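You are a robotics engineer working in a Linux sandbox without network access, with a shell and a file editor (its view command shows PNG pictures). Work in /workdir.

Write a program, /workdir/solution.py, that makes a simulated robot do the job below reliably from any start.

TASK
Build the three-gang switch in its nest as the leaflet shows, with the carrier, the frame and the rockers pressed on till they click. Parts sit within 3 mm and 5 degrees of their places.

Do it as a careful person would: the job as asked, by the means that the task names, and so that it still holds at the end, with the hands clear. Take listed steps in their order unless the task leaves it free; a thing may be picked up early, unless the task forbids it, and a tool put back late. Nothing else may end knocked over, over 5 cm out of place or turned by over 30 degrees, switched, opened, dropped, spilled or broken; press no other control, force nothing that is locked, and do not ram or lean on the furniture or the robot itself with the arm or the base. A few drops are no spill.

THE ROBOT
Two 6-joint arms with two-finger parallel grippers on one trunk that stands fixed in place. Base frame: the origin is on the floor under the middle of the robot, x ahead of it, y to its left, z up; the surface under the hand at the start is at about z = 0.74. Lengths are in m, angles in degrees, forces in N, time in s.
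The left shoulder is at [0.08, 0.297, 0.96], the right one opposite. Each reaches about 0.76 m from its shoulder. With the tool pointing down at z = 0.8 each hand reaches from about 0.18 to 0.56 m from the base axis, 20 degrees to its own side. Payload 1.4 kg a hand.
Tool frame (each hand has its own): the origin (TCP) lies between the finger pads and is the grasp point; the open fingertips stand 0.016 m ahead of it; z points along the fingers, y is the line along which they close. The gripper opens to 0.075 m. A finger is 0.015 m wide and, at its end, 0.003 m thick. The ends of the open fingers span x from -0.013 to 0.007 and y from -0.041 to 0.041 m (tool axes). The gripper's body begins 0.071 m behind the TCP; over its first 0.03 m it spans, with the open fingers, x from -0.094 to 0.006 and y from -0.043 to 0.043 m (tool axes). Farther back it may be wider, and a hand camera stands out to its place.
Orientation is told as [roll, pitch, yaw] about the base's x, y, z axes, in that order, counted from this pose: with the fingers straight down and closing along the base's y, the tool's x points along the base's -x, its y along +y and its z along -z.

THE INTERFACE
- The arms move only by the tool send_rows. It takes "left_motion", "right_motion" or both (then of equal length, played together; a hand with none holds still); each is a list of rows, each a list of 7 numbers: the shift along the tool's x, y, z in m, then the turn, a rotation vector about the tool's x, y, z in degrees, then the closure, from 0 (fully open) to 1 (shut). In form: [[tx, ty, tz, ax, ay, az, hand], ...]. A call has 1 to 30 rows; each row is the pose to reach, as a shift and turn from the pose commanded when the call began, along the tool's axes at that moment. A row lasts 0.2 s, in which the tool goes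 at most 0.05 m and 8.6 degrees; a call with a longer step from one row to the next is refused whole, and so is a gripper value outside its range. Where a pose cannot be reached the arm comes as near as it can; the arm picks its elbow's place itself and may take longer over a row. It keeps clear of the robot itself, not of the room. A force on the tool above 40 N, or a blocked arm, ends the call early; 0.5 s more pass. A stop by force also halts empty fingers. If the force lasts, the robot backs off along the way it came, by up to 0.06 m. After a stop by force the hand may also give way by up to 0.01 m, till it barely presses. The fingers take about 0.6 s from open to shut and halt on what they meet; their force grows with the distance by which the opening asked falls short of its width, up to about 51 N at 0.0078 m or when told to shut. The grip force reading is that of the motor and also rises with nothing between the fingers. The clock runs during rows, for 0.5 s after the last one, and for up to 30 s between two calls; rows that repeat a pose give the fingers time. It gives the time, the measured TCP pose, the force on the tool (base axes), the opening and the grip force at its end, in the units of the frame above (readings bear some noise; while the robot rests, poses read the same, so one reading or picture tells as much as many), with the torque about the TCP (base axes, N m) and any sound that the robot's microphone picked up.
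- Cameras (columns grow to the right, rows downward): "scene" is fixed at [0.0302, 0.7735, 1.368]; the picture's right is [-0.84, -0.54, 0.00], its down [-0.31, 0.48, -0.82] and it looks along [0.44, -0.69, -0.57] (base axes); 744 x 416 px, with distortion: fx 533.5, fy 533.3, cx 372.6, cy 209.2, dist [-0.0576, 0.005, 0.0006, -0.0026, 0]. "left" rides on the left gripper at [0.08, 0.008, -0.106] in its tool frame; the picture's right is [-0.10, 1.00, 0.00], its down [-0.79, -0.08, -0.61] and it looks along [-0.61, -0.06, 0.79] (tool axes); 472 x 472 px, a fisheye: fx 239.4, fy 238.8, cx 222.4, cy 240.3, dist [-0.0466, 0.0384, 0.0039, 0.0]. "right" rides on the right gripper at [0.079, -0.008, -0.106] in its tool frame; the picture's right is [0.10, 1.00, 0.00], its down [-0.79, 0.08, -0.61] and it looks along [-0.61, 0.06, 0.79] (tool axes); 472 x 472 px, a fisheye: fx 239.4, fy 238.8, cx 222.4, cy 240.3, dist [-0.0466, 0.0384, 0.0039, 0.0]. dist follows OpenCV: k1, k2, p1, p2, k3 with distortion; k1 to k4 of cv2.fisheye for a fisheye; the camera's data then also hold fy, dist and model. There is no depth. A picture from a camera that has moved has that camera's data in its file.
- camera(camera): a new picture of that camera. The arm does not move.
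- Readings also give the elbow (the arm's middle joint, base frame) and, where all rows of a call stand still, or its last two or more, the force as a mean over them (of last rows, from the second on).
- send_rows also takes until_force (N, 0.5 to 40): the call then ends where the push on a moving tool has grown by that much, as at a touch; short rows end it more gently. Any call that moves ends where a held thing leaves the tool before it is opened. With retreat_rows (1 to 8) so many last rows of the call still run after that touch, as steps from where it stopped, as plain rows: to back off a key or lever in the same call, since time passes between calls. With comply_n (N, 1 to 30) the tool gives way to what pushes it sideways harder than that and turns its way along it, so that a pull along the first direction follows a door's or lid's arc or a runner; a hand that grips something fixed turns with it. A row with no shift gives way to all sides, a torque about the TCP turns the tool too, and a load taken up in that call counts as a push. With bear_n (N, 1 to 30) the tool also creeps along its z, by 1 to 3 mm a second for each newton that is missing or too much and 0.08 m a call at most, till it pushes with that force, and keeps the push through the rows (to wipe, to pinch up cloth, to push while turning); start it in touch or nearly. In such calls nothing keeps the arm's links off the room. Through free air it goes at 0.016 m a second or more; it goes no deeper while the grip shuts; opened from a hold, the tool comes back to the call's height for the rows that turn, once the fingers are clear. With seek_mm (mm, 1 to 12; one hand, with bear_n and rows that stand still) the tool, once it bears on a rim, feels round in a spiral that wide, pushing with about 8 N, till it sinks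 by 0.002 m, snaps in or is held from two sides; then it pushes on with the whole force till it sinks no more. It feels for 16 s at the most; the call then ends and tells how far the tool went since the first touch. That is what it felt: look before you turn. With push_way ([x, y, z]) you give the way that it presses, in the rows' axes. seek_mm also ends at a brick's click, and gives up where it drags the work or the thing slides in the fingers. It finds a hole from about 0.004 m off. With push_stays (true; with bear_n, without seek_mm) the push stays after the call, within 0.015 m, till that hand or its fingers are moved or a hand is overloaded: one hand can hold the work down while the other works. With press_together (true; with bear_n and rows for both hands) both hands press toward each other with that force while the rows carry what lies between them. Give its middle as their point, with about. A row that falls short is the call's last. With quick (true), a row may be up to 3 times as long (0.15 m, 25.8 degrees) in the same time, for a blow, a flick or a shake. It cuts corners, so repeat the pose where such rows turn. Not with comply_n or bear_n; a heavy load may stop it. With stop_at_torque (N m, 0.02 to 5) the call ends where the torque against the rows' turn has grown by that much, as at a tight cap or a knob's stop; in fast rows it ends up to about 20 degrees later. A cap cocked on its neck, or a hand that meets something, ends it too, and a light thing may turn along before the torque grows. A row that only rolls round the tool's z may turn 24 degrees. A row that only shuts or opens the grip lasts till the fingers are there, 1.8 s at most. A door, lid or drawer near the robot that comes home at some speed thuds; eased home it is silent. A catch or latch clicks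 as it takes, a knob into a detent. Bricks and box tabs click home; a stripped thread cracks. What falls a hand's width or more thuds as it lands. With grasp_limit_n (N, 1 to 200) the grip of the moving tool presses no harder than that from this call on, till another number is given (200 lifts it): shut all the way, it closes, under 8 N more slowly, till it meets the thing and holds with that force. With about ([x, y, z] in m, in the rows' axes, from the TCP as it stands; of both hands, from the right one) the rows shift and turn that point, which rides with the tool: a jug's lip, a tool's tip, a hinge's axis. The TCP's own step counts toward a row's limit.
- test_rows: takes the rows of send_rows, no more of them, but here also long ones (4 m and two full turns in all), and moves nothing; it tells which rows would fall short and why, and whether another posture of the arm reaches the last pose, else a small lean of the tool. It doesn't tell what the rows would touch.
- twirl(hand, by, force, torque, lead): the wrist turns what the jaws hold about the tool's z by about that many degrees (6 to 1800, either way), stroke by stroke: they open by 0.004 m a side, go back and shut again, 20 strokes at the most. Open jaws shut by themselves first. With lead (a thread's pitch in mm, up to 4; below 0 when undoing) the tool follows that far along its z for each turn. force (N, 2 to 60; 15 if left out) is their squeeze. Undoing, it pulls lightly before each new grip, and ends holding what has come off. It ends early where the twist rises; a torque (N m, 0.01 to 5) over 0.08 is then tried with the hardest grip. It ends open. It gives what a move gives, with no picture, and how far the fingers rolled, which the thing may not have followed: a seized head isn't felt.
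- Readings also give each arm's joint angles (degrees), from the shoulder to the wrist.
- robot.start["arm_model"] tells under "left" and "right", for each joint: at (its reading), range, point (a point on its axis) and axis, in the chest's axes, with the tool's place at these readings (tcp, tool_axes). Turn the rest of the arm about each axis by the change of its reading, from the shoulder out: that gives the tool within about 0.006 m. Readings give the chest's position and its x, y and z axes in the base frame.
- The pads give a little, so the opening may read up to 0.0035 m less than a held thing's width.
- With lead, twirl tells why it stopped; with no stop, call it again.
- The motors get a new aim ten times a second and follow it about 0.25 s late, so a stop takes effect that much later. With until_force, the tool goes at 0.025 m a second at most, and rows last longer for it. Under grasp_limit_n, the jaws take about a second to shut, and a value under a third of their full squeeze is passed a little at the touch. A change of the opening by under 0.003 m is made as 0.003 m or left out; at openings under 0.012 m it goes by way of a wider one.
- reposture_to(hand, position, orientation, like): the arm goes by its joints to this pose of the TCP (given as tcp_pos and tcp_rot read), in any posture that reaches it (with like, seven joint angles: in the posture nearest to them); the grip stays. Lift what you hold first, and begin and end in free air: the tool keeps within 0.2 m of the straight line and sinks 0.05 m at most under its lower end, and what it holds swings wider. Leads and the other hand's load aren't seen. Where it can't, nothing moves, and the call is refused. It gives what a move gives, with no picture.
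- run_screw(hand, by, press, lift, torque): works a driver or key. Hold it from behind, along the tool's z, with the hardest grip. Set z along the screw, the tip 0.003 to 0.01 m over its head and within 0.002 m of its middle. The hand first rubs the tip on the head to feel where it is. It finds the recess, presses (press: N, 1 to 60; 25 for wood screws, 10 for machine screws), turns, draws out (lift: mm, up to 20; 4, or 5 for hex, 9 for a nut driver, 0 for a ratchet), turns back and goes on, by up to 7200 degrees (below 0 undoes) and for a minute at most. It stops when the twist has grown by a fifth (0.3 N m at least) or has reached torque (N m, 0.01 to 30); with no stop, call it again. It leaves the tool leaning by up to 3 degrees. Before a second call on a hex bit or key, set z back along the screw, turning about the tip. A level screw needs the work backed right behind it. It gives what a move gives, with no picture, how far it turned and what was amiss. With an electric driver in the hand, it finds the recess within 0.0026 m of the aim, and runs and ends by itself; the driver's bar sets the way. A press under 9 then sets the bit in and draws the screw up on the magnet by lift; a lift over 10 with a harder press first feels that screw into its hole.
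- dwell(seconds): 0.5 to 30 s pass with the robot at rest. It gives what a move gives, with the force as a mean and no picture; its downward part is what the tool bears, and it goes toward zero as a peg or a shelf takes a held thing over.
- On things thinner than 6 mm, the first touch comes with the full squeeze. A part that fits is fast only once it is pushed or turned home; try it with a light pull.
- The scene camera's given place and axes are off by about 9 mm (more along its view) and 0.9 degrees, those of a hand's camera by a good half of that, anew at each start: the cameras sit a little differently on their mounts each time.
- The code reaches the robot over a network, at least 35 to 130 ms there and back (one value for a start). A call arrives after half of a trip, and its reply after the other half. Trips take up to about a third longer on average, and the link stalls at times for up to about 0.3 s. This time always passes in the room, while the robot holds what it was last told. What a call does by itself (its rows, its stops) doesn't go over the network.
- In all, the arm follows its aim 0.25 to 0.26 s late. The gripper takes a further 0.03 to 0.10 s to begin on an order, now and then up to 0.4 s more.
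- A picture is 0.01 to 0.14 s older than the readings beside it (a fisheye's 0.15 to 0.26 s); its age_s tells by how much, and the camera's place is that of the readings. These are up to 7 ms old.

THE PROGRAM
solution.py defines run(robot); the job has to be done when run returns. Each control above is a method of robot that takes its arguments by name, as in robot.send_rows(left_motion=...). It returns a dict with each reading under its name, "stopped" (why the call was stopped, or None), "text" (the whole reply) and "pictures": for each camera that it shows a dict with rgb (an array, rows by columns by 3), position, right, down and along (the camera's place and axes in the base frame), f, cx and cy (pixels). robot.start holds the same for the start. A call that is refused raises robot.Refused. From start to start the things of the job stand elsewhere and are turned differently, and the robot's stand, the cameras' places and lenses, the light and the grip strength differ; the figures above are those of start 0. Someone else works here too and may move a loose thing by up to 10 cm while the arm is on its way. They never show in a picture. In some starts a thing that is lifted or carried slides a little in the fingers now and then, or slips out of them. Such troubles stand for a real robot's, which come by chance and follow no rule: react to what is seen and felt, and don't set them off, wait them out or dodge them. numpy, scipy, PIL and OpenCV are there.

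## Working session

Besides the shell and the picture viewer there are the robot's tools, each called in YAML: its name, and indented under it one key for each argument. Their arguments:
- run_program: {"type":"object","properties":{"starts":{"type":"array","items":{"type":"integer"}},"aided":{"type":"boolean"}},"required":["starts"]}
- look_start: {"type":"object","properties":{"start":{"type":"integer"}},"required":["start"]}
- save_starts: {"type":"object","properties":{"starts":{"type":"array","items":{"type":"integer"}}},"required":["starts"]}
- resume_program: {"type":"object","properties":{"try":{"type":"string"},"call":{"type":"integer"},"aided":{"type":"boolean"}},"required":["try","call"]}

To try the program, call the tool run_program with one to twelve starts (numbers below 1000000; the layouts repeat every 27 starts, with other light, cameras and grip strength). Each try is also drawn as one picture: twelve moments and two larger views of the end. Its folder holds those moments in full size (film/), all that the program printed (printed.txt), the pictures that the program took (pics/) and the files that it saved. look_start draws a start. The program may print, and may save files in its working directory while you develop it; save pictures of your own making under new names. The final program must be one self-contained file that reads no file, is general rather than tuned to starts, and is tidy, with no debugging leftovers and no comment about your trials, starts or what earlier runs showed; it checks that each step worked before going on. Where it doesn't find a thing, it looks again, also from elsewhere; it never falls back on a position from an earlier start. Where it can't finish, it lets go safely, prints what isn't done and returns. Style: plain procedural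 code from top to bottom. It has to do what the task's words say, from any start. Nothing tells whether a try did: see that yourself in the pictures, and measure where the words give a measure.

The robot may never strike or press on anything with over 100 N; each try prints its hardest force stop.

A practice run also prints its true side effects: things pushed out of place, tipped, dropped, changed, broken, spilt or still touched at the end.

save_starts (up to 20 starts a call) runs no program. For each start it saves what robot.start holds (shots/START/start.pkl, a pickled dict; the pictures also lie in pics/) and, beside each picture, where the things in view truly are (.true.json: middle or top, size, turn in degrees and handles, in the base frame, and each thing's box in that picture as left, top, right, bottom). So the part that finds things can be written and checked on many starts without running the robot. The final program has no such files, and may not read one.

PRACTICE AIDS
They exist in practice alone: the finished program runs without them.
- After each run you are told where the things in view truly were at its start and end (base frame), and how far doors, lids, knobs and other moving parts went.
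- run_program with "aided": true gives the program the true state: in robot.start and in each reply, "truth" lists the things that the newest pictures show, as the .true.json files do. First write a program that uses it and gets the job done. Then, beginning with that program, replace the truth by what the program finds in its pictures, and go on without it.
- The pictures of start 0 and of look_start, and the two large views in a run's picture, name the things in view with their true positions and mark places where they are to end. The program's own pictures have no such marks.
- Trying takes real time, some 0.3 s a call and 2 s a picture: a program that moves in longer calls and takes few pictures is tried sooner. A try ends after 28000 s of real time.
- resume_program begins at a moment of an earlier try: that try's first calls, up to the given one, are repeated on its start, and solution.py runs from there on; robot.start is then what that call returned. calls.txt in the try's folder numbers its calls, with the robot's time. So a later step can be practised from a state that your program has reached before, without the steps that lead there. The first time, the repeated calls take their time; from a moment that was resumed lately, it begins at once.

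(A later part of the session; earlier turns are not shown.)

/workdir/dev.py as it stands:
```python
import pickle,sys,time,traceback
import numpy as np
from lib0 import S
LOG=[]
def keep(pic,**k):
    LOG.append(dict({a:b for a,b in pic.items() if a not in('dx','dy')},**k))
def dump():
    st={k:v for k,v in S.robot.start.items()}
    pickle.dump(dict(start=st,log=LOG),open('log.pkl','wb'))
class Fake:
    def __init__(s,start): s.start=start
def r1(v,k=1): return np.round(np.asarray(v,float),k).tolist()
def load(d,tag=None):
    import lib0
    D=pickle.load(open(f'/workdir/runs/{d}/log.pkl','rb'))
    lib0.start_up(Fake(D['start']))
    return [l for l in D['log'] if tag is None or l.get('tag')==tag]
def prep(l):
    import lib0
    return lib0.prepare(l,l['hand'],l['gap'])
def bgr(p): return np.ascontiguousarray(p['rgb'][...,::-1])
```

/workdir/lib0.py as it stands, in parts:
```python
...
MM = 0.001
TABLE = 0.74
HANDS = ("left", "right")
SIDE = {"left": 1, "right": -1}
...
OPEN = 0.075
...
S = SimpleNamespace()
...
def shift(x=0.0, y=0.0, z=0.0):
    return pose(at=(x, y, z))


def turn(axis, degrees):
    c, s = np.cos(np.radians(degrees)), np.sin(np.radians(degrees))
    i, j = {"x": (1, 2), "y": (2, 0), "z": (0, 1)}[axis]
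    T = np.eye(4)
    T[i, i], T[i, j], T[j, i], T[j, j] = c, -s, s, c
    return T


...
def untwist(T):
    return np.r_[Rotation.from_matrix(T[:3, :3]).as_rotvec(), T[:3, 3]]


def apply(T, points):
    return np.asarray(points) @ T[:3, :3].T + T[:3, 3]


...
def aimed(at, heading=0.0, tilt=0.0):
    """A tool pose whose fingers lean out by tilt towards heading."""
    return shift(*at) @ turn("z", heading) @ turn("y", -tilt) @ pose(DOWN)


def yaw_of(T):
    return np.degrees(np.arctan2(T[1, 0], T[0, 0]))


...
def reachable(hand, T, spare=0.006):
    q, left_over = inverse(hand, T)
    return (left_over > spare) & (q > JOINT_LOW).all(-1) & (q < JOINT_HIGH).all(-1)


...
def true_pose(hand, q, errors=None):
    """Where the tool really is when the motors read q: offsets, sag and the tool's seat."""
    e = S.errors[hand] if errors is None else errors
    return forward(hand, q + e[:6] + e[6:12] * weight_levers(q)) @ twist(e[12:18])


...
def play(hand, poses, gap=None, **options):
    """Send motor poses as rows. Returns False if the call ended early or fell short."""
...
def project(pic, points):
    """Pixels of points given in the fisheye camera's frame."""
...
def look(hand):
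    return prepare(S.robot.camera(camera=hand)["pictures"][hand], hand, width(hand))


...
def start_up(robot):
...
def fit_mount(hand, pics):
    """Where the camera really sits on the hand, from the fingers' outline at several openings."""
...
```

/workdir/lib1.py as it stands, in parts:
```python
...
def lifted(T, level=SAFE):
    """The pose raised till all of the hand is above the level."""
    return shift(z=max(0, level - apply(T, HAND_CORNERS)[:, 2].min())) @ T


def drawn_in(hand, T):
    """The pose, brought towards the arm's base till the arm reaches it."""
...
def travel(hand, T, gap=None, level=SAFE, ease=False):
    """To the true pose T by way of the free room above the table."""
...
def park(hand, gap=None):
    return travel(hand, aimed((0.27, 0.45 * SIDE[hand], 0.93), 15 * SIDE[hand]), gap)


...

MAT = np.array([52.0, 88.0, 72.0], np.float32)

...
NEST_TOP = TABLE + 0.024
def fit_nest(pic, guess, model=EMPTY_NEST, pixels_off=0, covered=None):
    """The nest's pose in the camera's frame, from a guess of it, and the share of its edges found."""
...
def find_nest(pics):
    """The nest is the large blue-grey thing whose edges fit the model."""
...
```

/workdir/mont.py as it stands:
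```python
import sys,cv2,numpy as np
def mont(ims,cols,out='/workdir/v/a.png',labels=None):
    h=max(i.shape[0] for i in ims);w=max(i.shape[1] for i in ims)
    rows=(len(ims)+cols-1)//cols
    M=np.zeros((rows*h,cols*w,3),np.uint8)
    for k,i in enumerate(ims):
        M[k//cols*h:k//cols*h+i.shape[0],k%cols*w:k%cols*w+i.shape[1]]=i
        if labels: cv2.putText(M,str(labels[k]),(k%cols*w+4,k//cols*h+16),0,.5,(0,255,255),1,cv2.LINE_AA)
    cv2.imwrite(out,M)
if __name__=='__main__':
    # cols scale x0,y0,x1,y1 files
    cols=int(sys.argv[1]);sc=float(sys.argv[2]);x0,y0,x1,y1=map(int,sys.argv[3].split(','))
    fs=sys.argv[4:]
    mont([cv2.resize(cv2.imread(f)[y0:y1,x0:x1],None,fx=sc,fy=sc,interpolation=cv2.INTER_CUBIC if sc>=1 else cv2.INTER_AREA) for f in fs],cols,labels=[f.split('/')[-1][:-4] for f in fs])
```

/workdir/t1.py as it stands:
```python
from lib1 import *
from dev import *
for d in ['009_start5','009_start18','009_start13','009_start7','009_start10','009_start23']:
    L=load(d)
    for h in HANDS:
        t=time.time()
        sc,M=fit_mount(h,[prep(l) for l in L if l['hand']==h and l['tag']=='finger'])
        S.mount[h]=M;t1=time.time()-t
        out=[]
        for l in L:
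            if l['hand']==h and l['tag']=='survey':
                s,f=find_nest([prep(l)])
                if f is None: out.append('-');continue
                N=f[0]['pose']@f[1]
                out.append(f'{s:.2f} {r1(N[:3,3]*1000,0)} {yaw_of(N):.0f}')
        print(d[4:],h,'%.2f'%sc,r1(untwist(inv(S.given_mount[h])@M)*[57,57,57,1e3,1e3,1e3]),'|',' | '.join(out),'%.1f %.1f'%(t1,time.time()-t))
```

View /workdir/v/a.png

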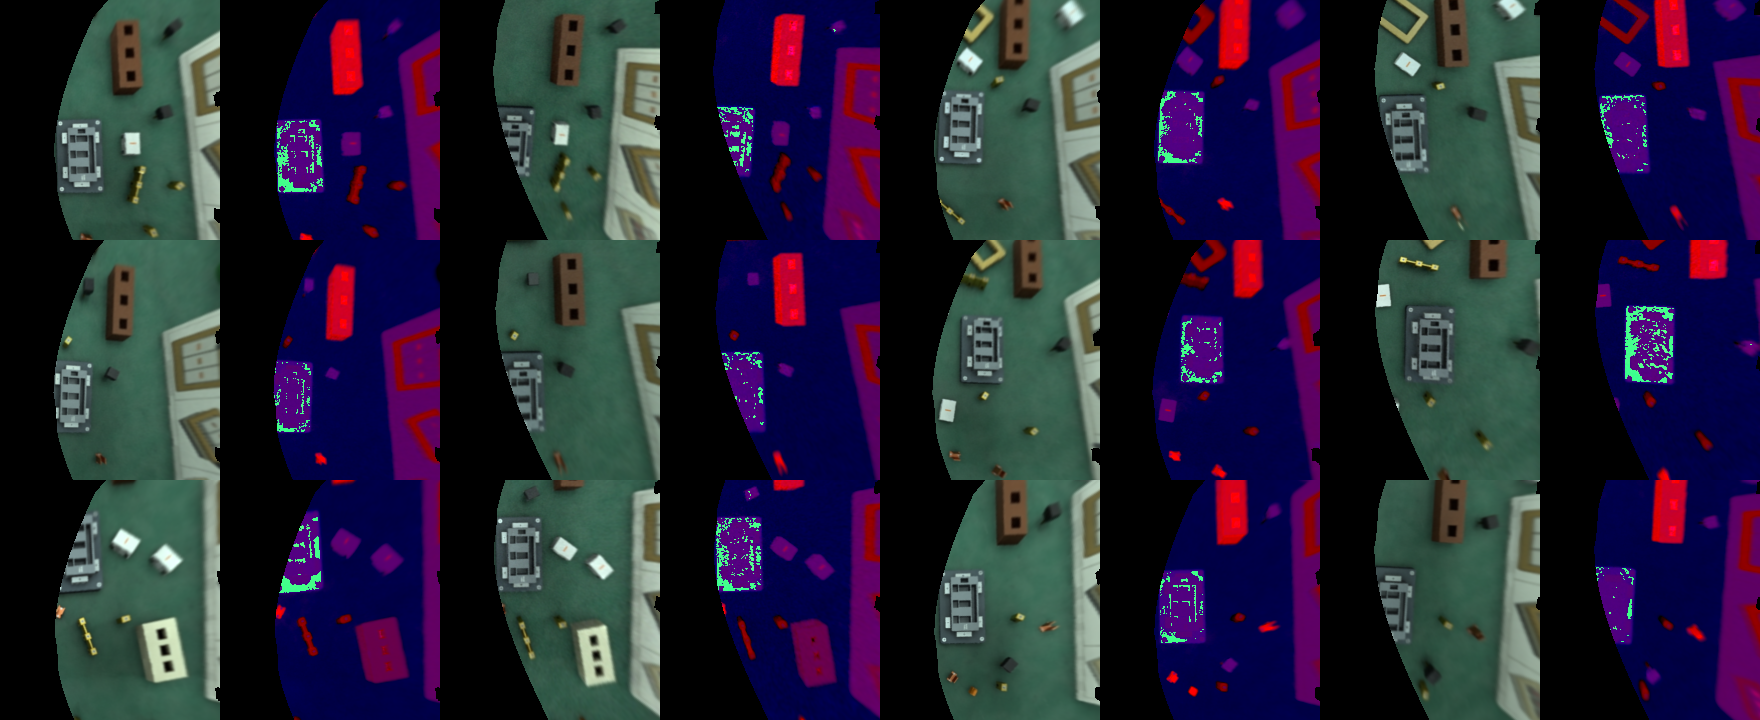

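```bash
cd /workdir && sed -i 's/MAT = np.array(\[52.0, 88.0, 72.0\]/MAT = np.array([57.0, 88.0, 76.0]/; s/(red > -0.27) \& (red < 0.12) \& (blue > 0.02)/(red > -0.25) \& (red < 0.12) \& (blue > -0.03)/' lib1.py && python t1.py
```

```text
start5 left 0.81 [0.2, 0.0, 0.2, -2.2, -0.2, 6.2] | 0.73 [490.0, 102.0, 747.0] -91 | 0.75 [522.0, 78.0, 764.0] -92 | 0.86 [524.0, 87.0, 760.0] -91 | - 0.2 1.0
start5 right 0.78 [-0.2, -0.6, 0.0, -5.1, -0.2, 0.5] | 0.74 [478.0, 73.0, 751.0] -87 | 0.74 [500.0, 79.0, 752.0] -87 | - | - 0.2 0.7
start18 left 0.82 [0.4, 0.3, -0.5, -0.1, 0.9, 1.2] | 0.70 [526.0, 37.0, 753.0] -88 | 0.74 [522.0, 40.0, 757.0] -88 | 0.87 [524.0, 30.0, 761.0] -87 | - 0.2 0.9
start18 right 0.85 [0.4, -0.3, 0.2, -3.9, 2.6, 3.9] | 0.80 [538.0, 14.0, 761.0] -92 | - | 0.90 [530.0, 40.0, 771.0] -92 | - 0.2 0.6
start13 left 0.84 [0.2, 0.2, -0.2, -6.8, 3.5, 4.1] | 0.79 [518.0, 74.0, 773.0] -87 | 0.77 [502.0, 98.0, 739.0] -88 | 0.87 [509.0, 85.0, 757.0] -88 | - 0.2 1.0
start13 right 0.86 [0.8, 0.1, 0.3, 4.9, -0.4, 4.4] | 0.71 [534.0, 90.0, 782.0] -90 | 0.76 [511.0, 80.0, 767.0] -92 | 0.87 [519.0, 82.0, 771.0] -91 | - 0.2 1.0
start7 left 0.82 [0.2, -0.0, -0.1, 5.7, 3.1, -3.3] | 0.66 [539.0, 21.0, 747.0] -88 | - | 0.87 [573.0, -9.0, 752.0] -88 | - 0.2 0.7
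start7 right 0.84 [-0.0, 0.1, 0.1, -1.8, -0.6, 5.0] | 0.72 [566.0, -21.0, 755.0] -87 | - | 0.90 [578.0, -15.0, 771.0] -89 | - 0.2 0.7
start10 left 0.81 [0.6, 0.2, -0.0, -3.1, -3.5, 8.7] | - | 0.72 [501.0, -87.0, 778.0] -93 | 0.86 [514.0, -72.0, 768.0] -93 | - 0.2 0.7
start10 right 0.83 [0.6, -0.3, 0.5, 1.3, -2.1, 4.8] | 0.76 [516.0, -79.0, 767.0] -92 | 0.75 [516.0, -77.0, 755.0] -92 | 0.87 [520.0, -71.0, 761.0] -91 | - 0.2 0.9
start23 left 0.86 [0.5, 0.6, -0.1, -1.5, 1.2, -1.6] | 0.80 [508.0, 36.0, 753.0] -91 | - | 0.90 [523.0, 31.0, 763.0] -91 | - 0.2 0.6
start23 right 0.74 [0.6, -0.6, 0.2, -5.3, -4.3, 18.7] | 0.71 [491.0, 28.0, 759.0] -88 | 0.76 [506.0, 35.0, 758.0] -88 | 0.87 [513.0, 22.0, 760.0] -88 | - 0.2 0.8
```

```bash
cd /workdir && cat >> lib1.py <<'E'


# ---------------------------------------------------------------- calibrating the arms on the nest

ERROR_SPREAD = np.r_[np.radians([1.2, 1.5, 1.5, 1.5, 1.5, 3, 0.01, 0.6, 0.6, 0.5, 0.4, 0.01, 0.7, 0.7, 0.7]), 0.002, 0.002, 0.003]


def calibrate():
    """Fit the arms' errors and the nest's place to all sightings of the nest."""
    def unpack(v):
        return ({"left": v[:18] * ERROR_SPREAD, "right": v[18:36] * ERROR_SPREAD},
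                shift(v[36] * 0.01, v[37] * 0.01, NEST_TOP) @ turn("z", v[38]))

    def misses(v):
        errors, nest = unpack(v)
        out = [v[:36]]
        for hand, q, seen in S.sightings:
            miss = untwist(inv(true_pose(hand, q, errors[hand]) @ S.mount[hand] @ seen) @ nest)
            far = norm(seen[:3, 3]) / 0.2
            out += [miss[:3] / np.radians(0.15 + 0.15 * far ** 2), miss[3:] / ((0.5 + 0.3 * far ** 2) * MM)]
        return np.concatenate(out)

    v = np.r_[S.errors["left"] / ERROR_SPREAD, S.errors["right"] / ERROR_SPREAD, S.nest[:2, 3] * 100, yaw_of(S.nest)]
    S.errors, S.nest = unpack(least_squares(misses, v, loss="soft_l1", f_scale=2, max_nfev=15, ftol=1e-4).x)
    return misses(v)


def viewpoint(hand, target, heading, tilt, distance, off=22):
    """The tool pose whose camera sees the target at this distance, off degrees from the fingers' direction."""
    T = aimed((0, 0, 0), heading, tilt)
    sight = apply(T @ turn("y", -off), [0, 0, distance])
    return shift(*np.array(target) - sight - apply(T, S.mount[hand][:3, 3])) @ T


def sight_nest(pic, pixels_off):
    T, score = fit_nest(pic, inv(pic["pose"]) @ S.nest, pixels_off=pixels_off)
    if score > 0.6:
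        S.sightings.append((pic["hand"], pic["q"], T))
    return score


def calibrate_arm(hand, keep=None):
    side = SIDE[hand]
    for k, (heading, tilt, distance) in enumerate([(0, 12, 0.27), (35, 30, 0.22), (0, 38, 0.21), (-35, 15, 0.2),
                                                   (-90, 42, 0.21), (-90, 25, 0.2), (-60, 30, 0.26), (0, 25, 0.19)]):
        T = drawn_in(hand, lifted(viewpoint(hand, S.nest[:3, 3], heading * side, tilt, distance, 15), TABLE + 0.06))
        travel(hand, T, level=TABLE + 0.06)
        pic = look(hand)
        score = sight_nest(pic, 30 if k < 2 else 10)
        if keep: keep(pic, tag="nest", score=score)
        if k < 2:
            calibrate()
    calibrate()


def get_ready(robot, keep=None):
    start_up(robot)
    for hand in HANDS:
        park(hand)
    S.survey = []
    for hand in HANDS:
        side, pics = SIDE[hand], []
        for gap in (0.075, 0.045, 0.015):
            travel(hand, aimed((0.3, 0.42 * side, 0.88), 0, -20), gap)
            play(hand, [S.command[hand]] * 2)
            pics.append(look(hand))
            if keep: keep(pics[-1], tag="finger")
        S.mount[hand] = fit_mount(hand, pics)[1]
        pics = []
        for x, y, tilt in [(0.35, 0.42, 15), (0.58, 0.42, 27), (0.53, 0.11, 22), (0.35, 0.12, 15)]:
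            travel(hand, aimed((x, y * side, 0.92), 0, tilt), OPEN)
            pics.append(look(hand))
            if keep: keep(pics[-1], tag="survey")
        S.survey += pics
        if S.nest is None:
            score, (pic, T) = find_nest(pics)
            N = pic["pose"] @ T
            S.nest = shift(*N[:2, 3], NEST_TOP) @ turn("z", yaw_of(N))
        calibrate_arm(hand, keep)
        park(hand)
E
cat >> dev.py <<'E'
def state():
    return {k:v for k,v in vars(S).items() if k not in('robot','reply','survey')}
def dump():
    st={k:v for k,v in S.robot.start.items()}
    pickle.dump(dict(start=st,log=LOG,state=state()),open('log.pkl','wb'))
def load(d,tag=None):
    import lib0
    D=pickle.load(open(f'/workdir/runs/{d}/log.pkl','rb'))
    lib0.start_up(Fake(D['start']))
    vars(S).update(D.get('state',{}))
    return [l for l in D['log'] if tag is None or l.get('tag')==tag]
E
cat > solution.py <<'E'
import sys;sys.path.insert(0,'/workdir')
from lib1 import *
from dev import *
def run(robot):
  try:
    get_ready(robot,keep)
    m=calibrate()[36:].reshape(-1,6)
    print([round(l['score'],2) for l in LOG if l['tag']=='nest'],'rms',r1(np.sqrt((m**2).mean(0)),2),r1(S.nest[:2,3]*1000),round(yaw_of(S.nest),2))
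    for h in HANDS: print(r1(S.errors[h]/ERROR_SPREAD))
    P={'left':[('lamp',.518,.325),('contact',.487,.363),('terminal',.6,.28),('rocker',.434,.063),('carrier',.521,.45)],'right':[('bar',.541,-.176),('toggle',.348,-.039),('frame',.56,-.274)]}
    for h in HANDS:
        for name,x,y in P[h]:
            rad=np.degrees(np.arctan2(y-.3*SIDE[h],x-.06));big=name in('carrier','frame')
            for tilt,dist,off,dy in[(50,.075,2,-50),(50,.075,2,0),(50,.075,2,50),(20,.13,-5,20)]:
                T=lifted(viewpoint(h,(x,y,.75),rad+dy,tilt,dist*(1.5 if big else 1),off),TABLE+.035)
                if not reachable(h,T) or T[0,3]>.70: print('skip',name,tilt,dy);continue
                travel(h,T);keep(look(h),tag=name)
        park(h)
  finally: dump()
E
```

```text
(no output)
```

run_program:
  starts: [7]

```text
start 7: the program ran to its end; ended at 230 s after 131 calls; force stops 0; side effects: none; picture: runs/010_start7/film.png
truly, at the start (base frame, m): common bar middle [0.541, -0.176, 0.749], turned 13.0 degrees; neon lamp block middle [0.518, 0.325, 0.749], turned -22.0 degrees; screw terminal middle [0.568, 0.084, 0.749], turned 122.0 degrees; seesaw contact middle [0.487, 0.363, 0.749], turned 57.0 degrees; plunger toggle middle [0.348, -0.039, 0.753], turned 118.0 degrees; screw terminal middle [0.6, 0.28, 0.749], turned -100.0 degrees; seesaw contact middle [0.512, 0.208, 0.749], turned 93.0 degrees; plunger toggle middle [0.731, -0.028, 0.753], turned 124.0 degrees; screw terminal middle [0.669, 0.154, 0.749], turned -42.0 degrees; seesaw contact middle [0.602, 0.238, 0.749], turned -146.0 degrees; plunger toggle middle [0.395, -0.016, 0.753], turned 38.0 degrees; toggle carrier middle [0.521, 0.45, 0.749], turned -20.0 degrees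; gold frame middle [0.56, -0.274, 0.744], turned -128.0 degrees; white rocker middle [0.475, -0.114, 0.746], turned 173.0 degrees; white rocker middle [0.434, 0.063, 0.746], turned -49.0 degrees; white rocker middle [0.494, 0.116, 0.746], turned 8.0 degrees
truly, at the end (base frame, m): common bar middle [0.541, -0.176, 0.749], turned 13.0 degrees; neon lamp block middle [0.518, 0.325, 0.749], turned -22.0 degrees; screw terminal middle [0.568, 0.084, 0.749], turned 122.0 degrees; seesaw contact middle [0.487, 0.363, 0.749], turned 57.0 degrees; plunger toggle middle [0.348, -0.039, 0.753], turned 118.0 degrees; screw terminal middle [0.666, 0.291, 0.749], turned -112.0 degrees; seesaw contact middle [0.512, 0.208, 0.749], turned 93.0 degrees; plunger toggle middle [0.731, -0.028, 0.753], turned 124.0 degrees; screw terminal middle [0.669, 0.154, 0.749], turned -42.0 degrees; seesaw contact middle [0.602, 0.238, 0.749], turned -146.0 degrees; plunger toggle middle [0.395, -0.016, 0.753], turned 38.0 degrees; toggle carrier middle [0.521, 0.45, 0.749], turned -20.0 degrees; gold frame middle [0.56, -0.274, 0.744], turned -128.0 degrees; white rocker middle [0.475, -0.114, 0.746], turned 173.0 degrees; white rocker middle [0.434, 0.063, 0.746], turned -49.0 degrees; white rocker middle [0.494, 0.116, 0.746], turned 8.0 degrees
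[np.float64(0.81), np.float64(0.83), np.float64(0.84), np.float64(0.86), np.float64(0.82), np.float64(0.86), np.float64(0.87), np.float64(0.83), np.float64(0.83), np.float64(0.88), np.float64(0.87), np.float64(0.88), np.float64(0.84), np.float64(0.83), np.float64(0.89), np.float64(0.86)] rms [0.66, 0.56, 0.56, 1.53, 0.9, 1.24] [567.2, -34.8] -91.67
[0.3, -0.4, 0.9, -1.5, -2.0, -0.4, 0.0, -0.6, 0.4, -0.0, -1.4, 0.0, 0.7, -1.0, 0.2, -0.3, -0.3, -0.5]
[-1.8, 0.5, -0.4, 2.7, 0.1, 0.5, -0.0, 0.1, -0.1, 0.4, 0.0, -0.0, -1.0, -0.6, -0.0, 0.3, 0.6, -0.3]
skip terminal 20 20
skip bar 20 20
skip frame 20 20
```

```bash
cd /workdir && cat > t3.py <<'E'
from lib1 import *
from dev import *
from mont import mont
P=dict(lamp=(.518,.325),contact=(.487,.363),terminal=(.6,.28),rocker=(.434,.063),carrier=(.521,.45),bar=(.541,-.176),toggle=(.348,-.039),frame=(.56,-.274))
L=load('010_start7')
def crop(p,at,half,n=360):
    c=apply(inv(p['pose']),at);z=c/norm(c)
    up=inv(p['pose'])[:3,2];x=np.cross(z,up);x/=norm(x);y=np.cross(z,x)
    g=np.linspace(-half,half,n);X,Y=np.meshgrid(g,g)
    uv=project(p,c+X[...,None]*x+Y[...,None]*y).astype(np.float32)
    im=cv2.remap(bgr(p),uv,None,cv2.INTER_CUBIC)
    return (255*(im/255.)**.7).astype(np.uint8)
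if __name__=='__main__':
  ims=[]
  for name,half in [('lamp',.022),('contact',.022),('bar',.045),('toggle',.028),('rocker',.035)]:
    for l in [l for l in L if l['tag']==name][:4]:
        ims.append(crop(prep(l),(*P[name],.75),half))
    if len(ims)%4: ims.append(ims[-1]*0)
  mont(ims,4)
E
python t3.py
```

```text
(no output)
```

View /workdir/v/a.png

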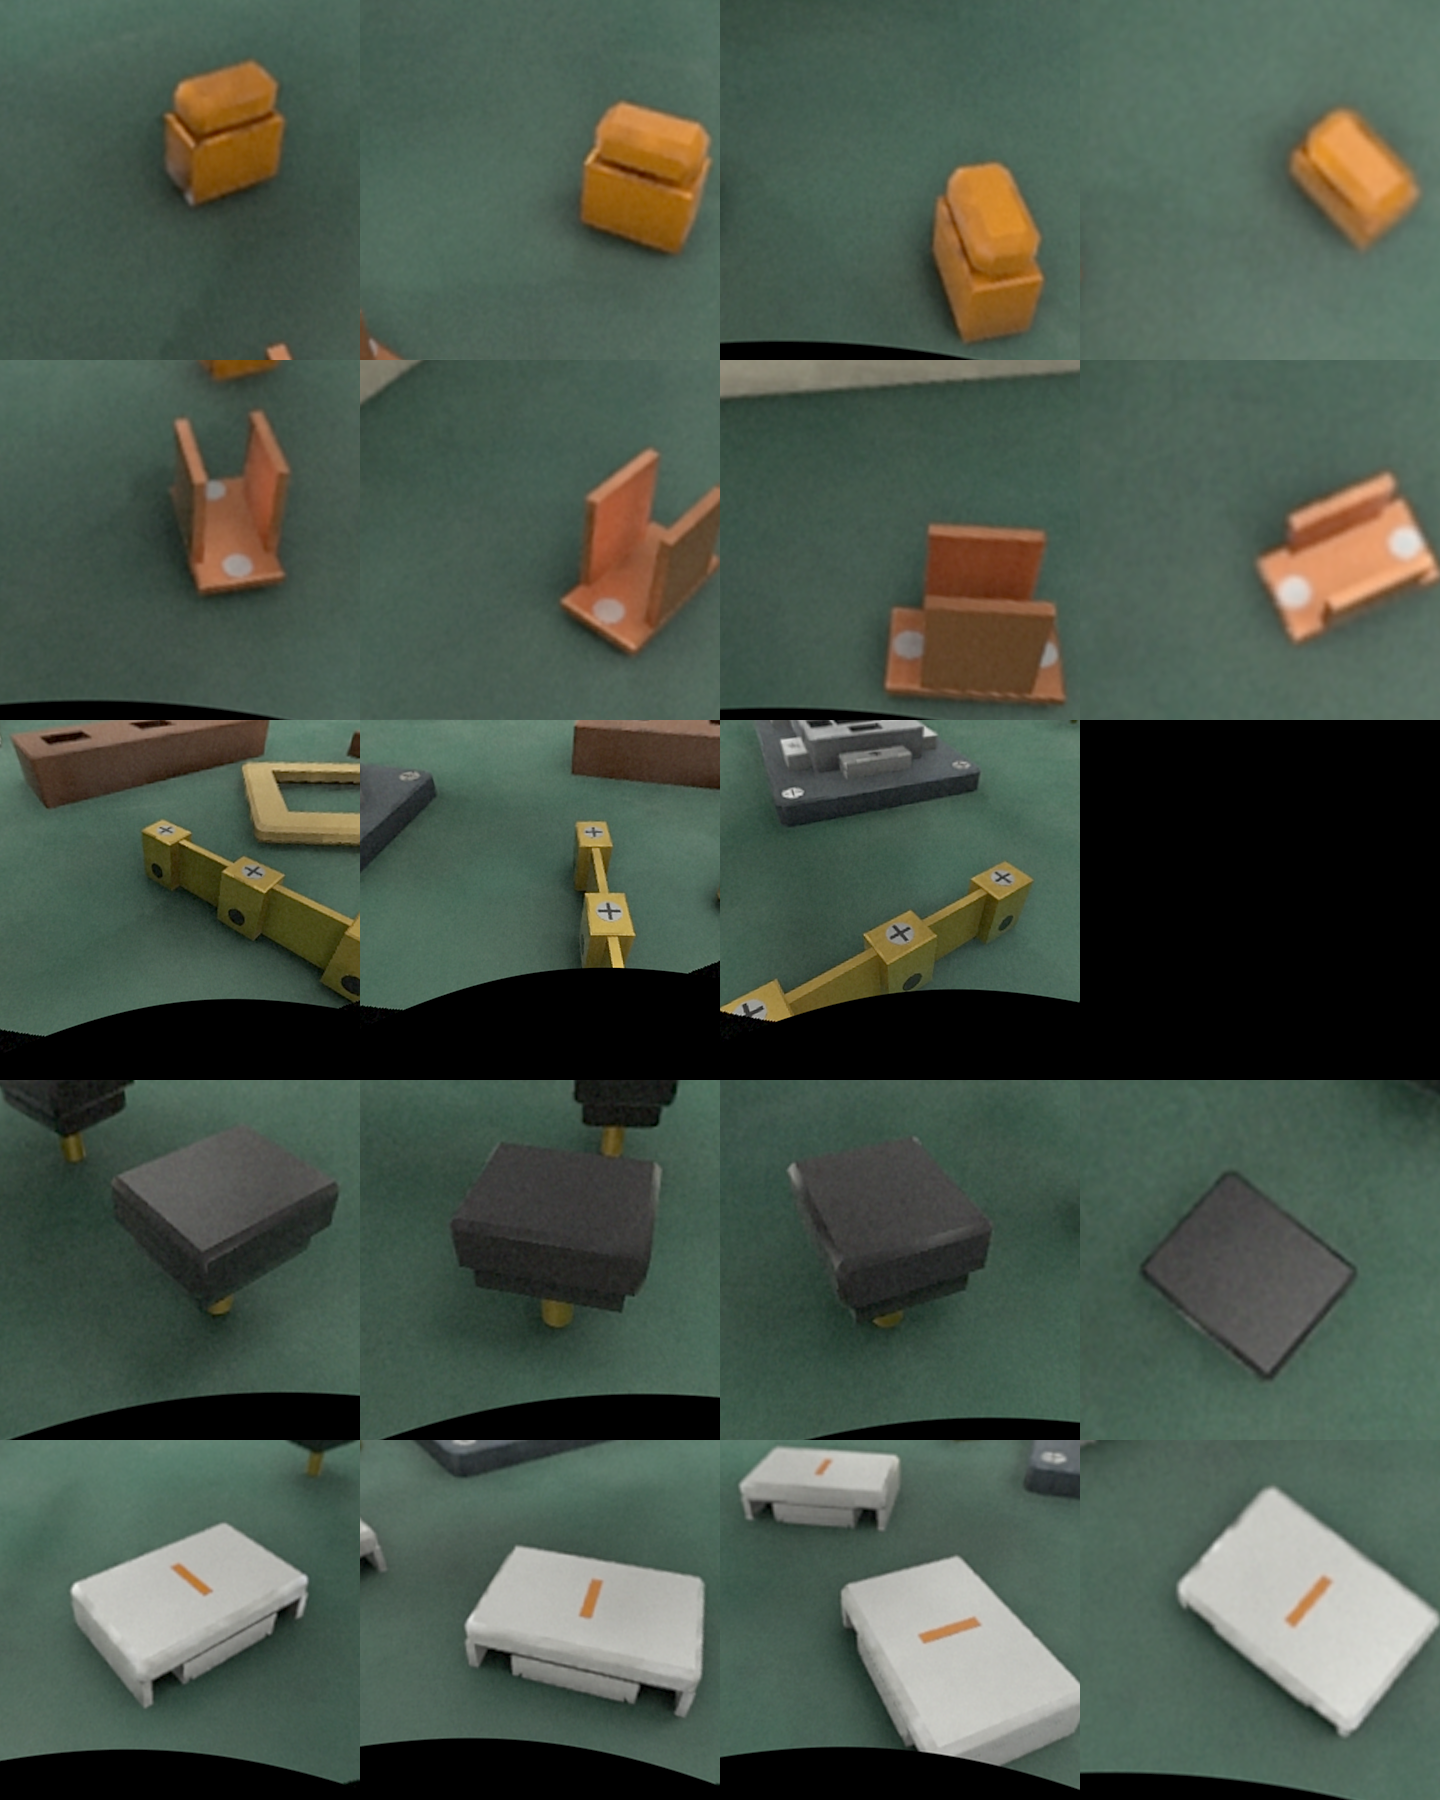

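```bash
cd /workdir && cat > t4.py <<'E'
from t3 import *
ims=[]
for name,half in [('carrier',.07),('frame',.07)]:
    for l in [l for l in L if l['tag']==name][:3]:
        ims.append(crop(prep(l),(P[name][0]-.005,P[name][1]-.01,.75),half,560)[80:480])
mont(ims,3)
E
python t4.py
```

```text
(no output)
```

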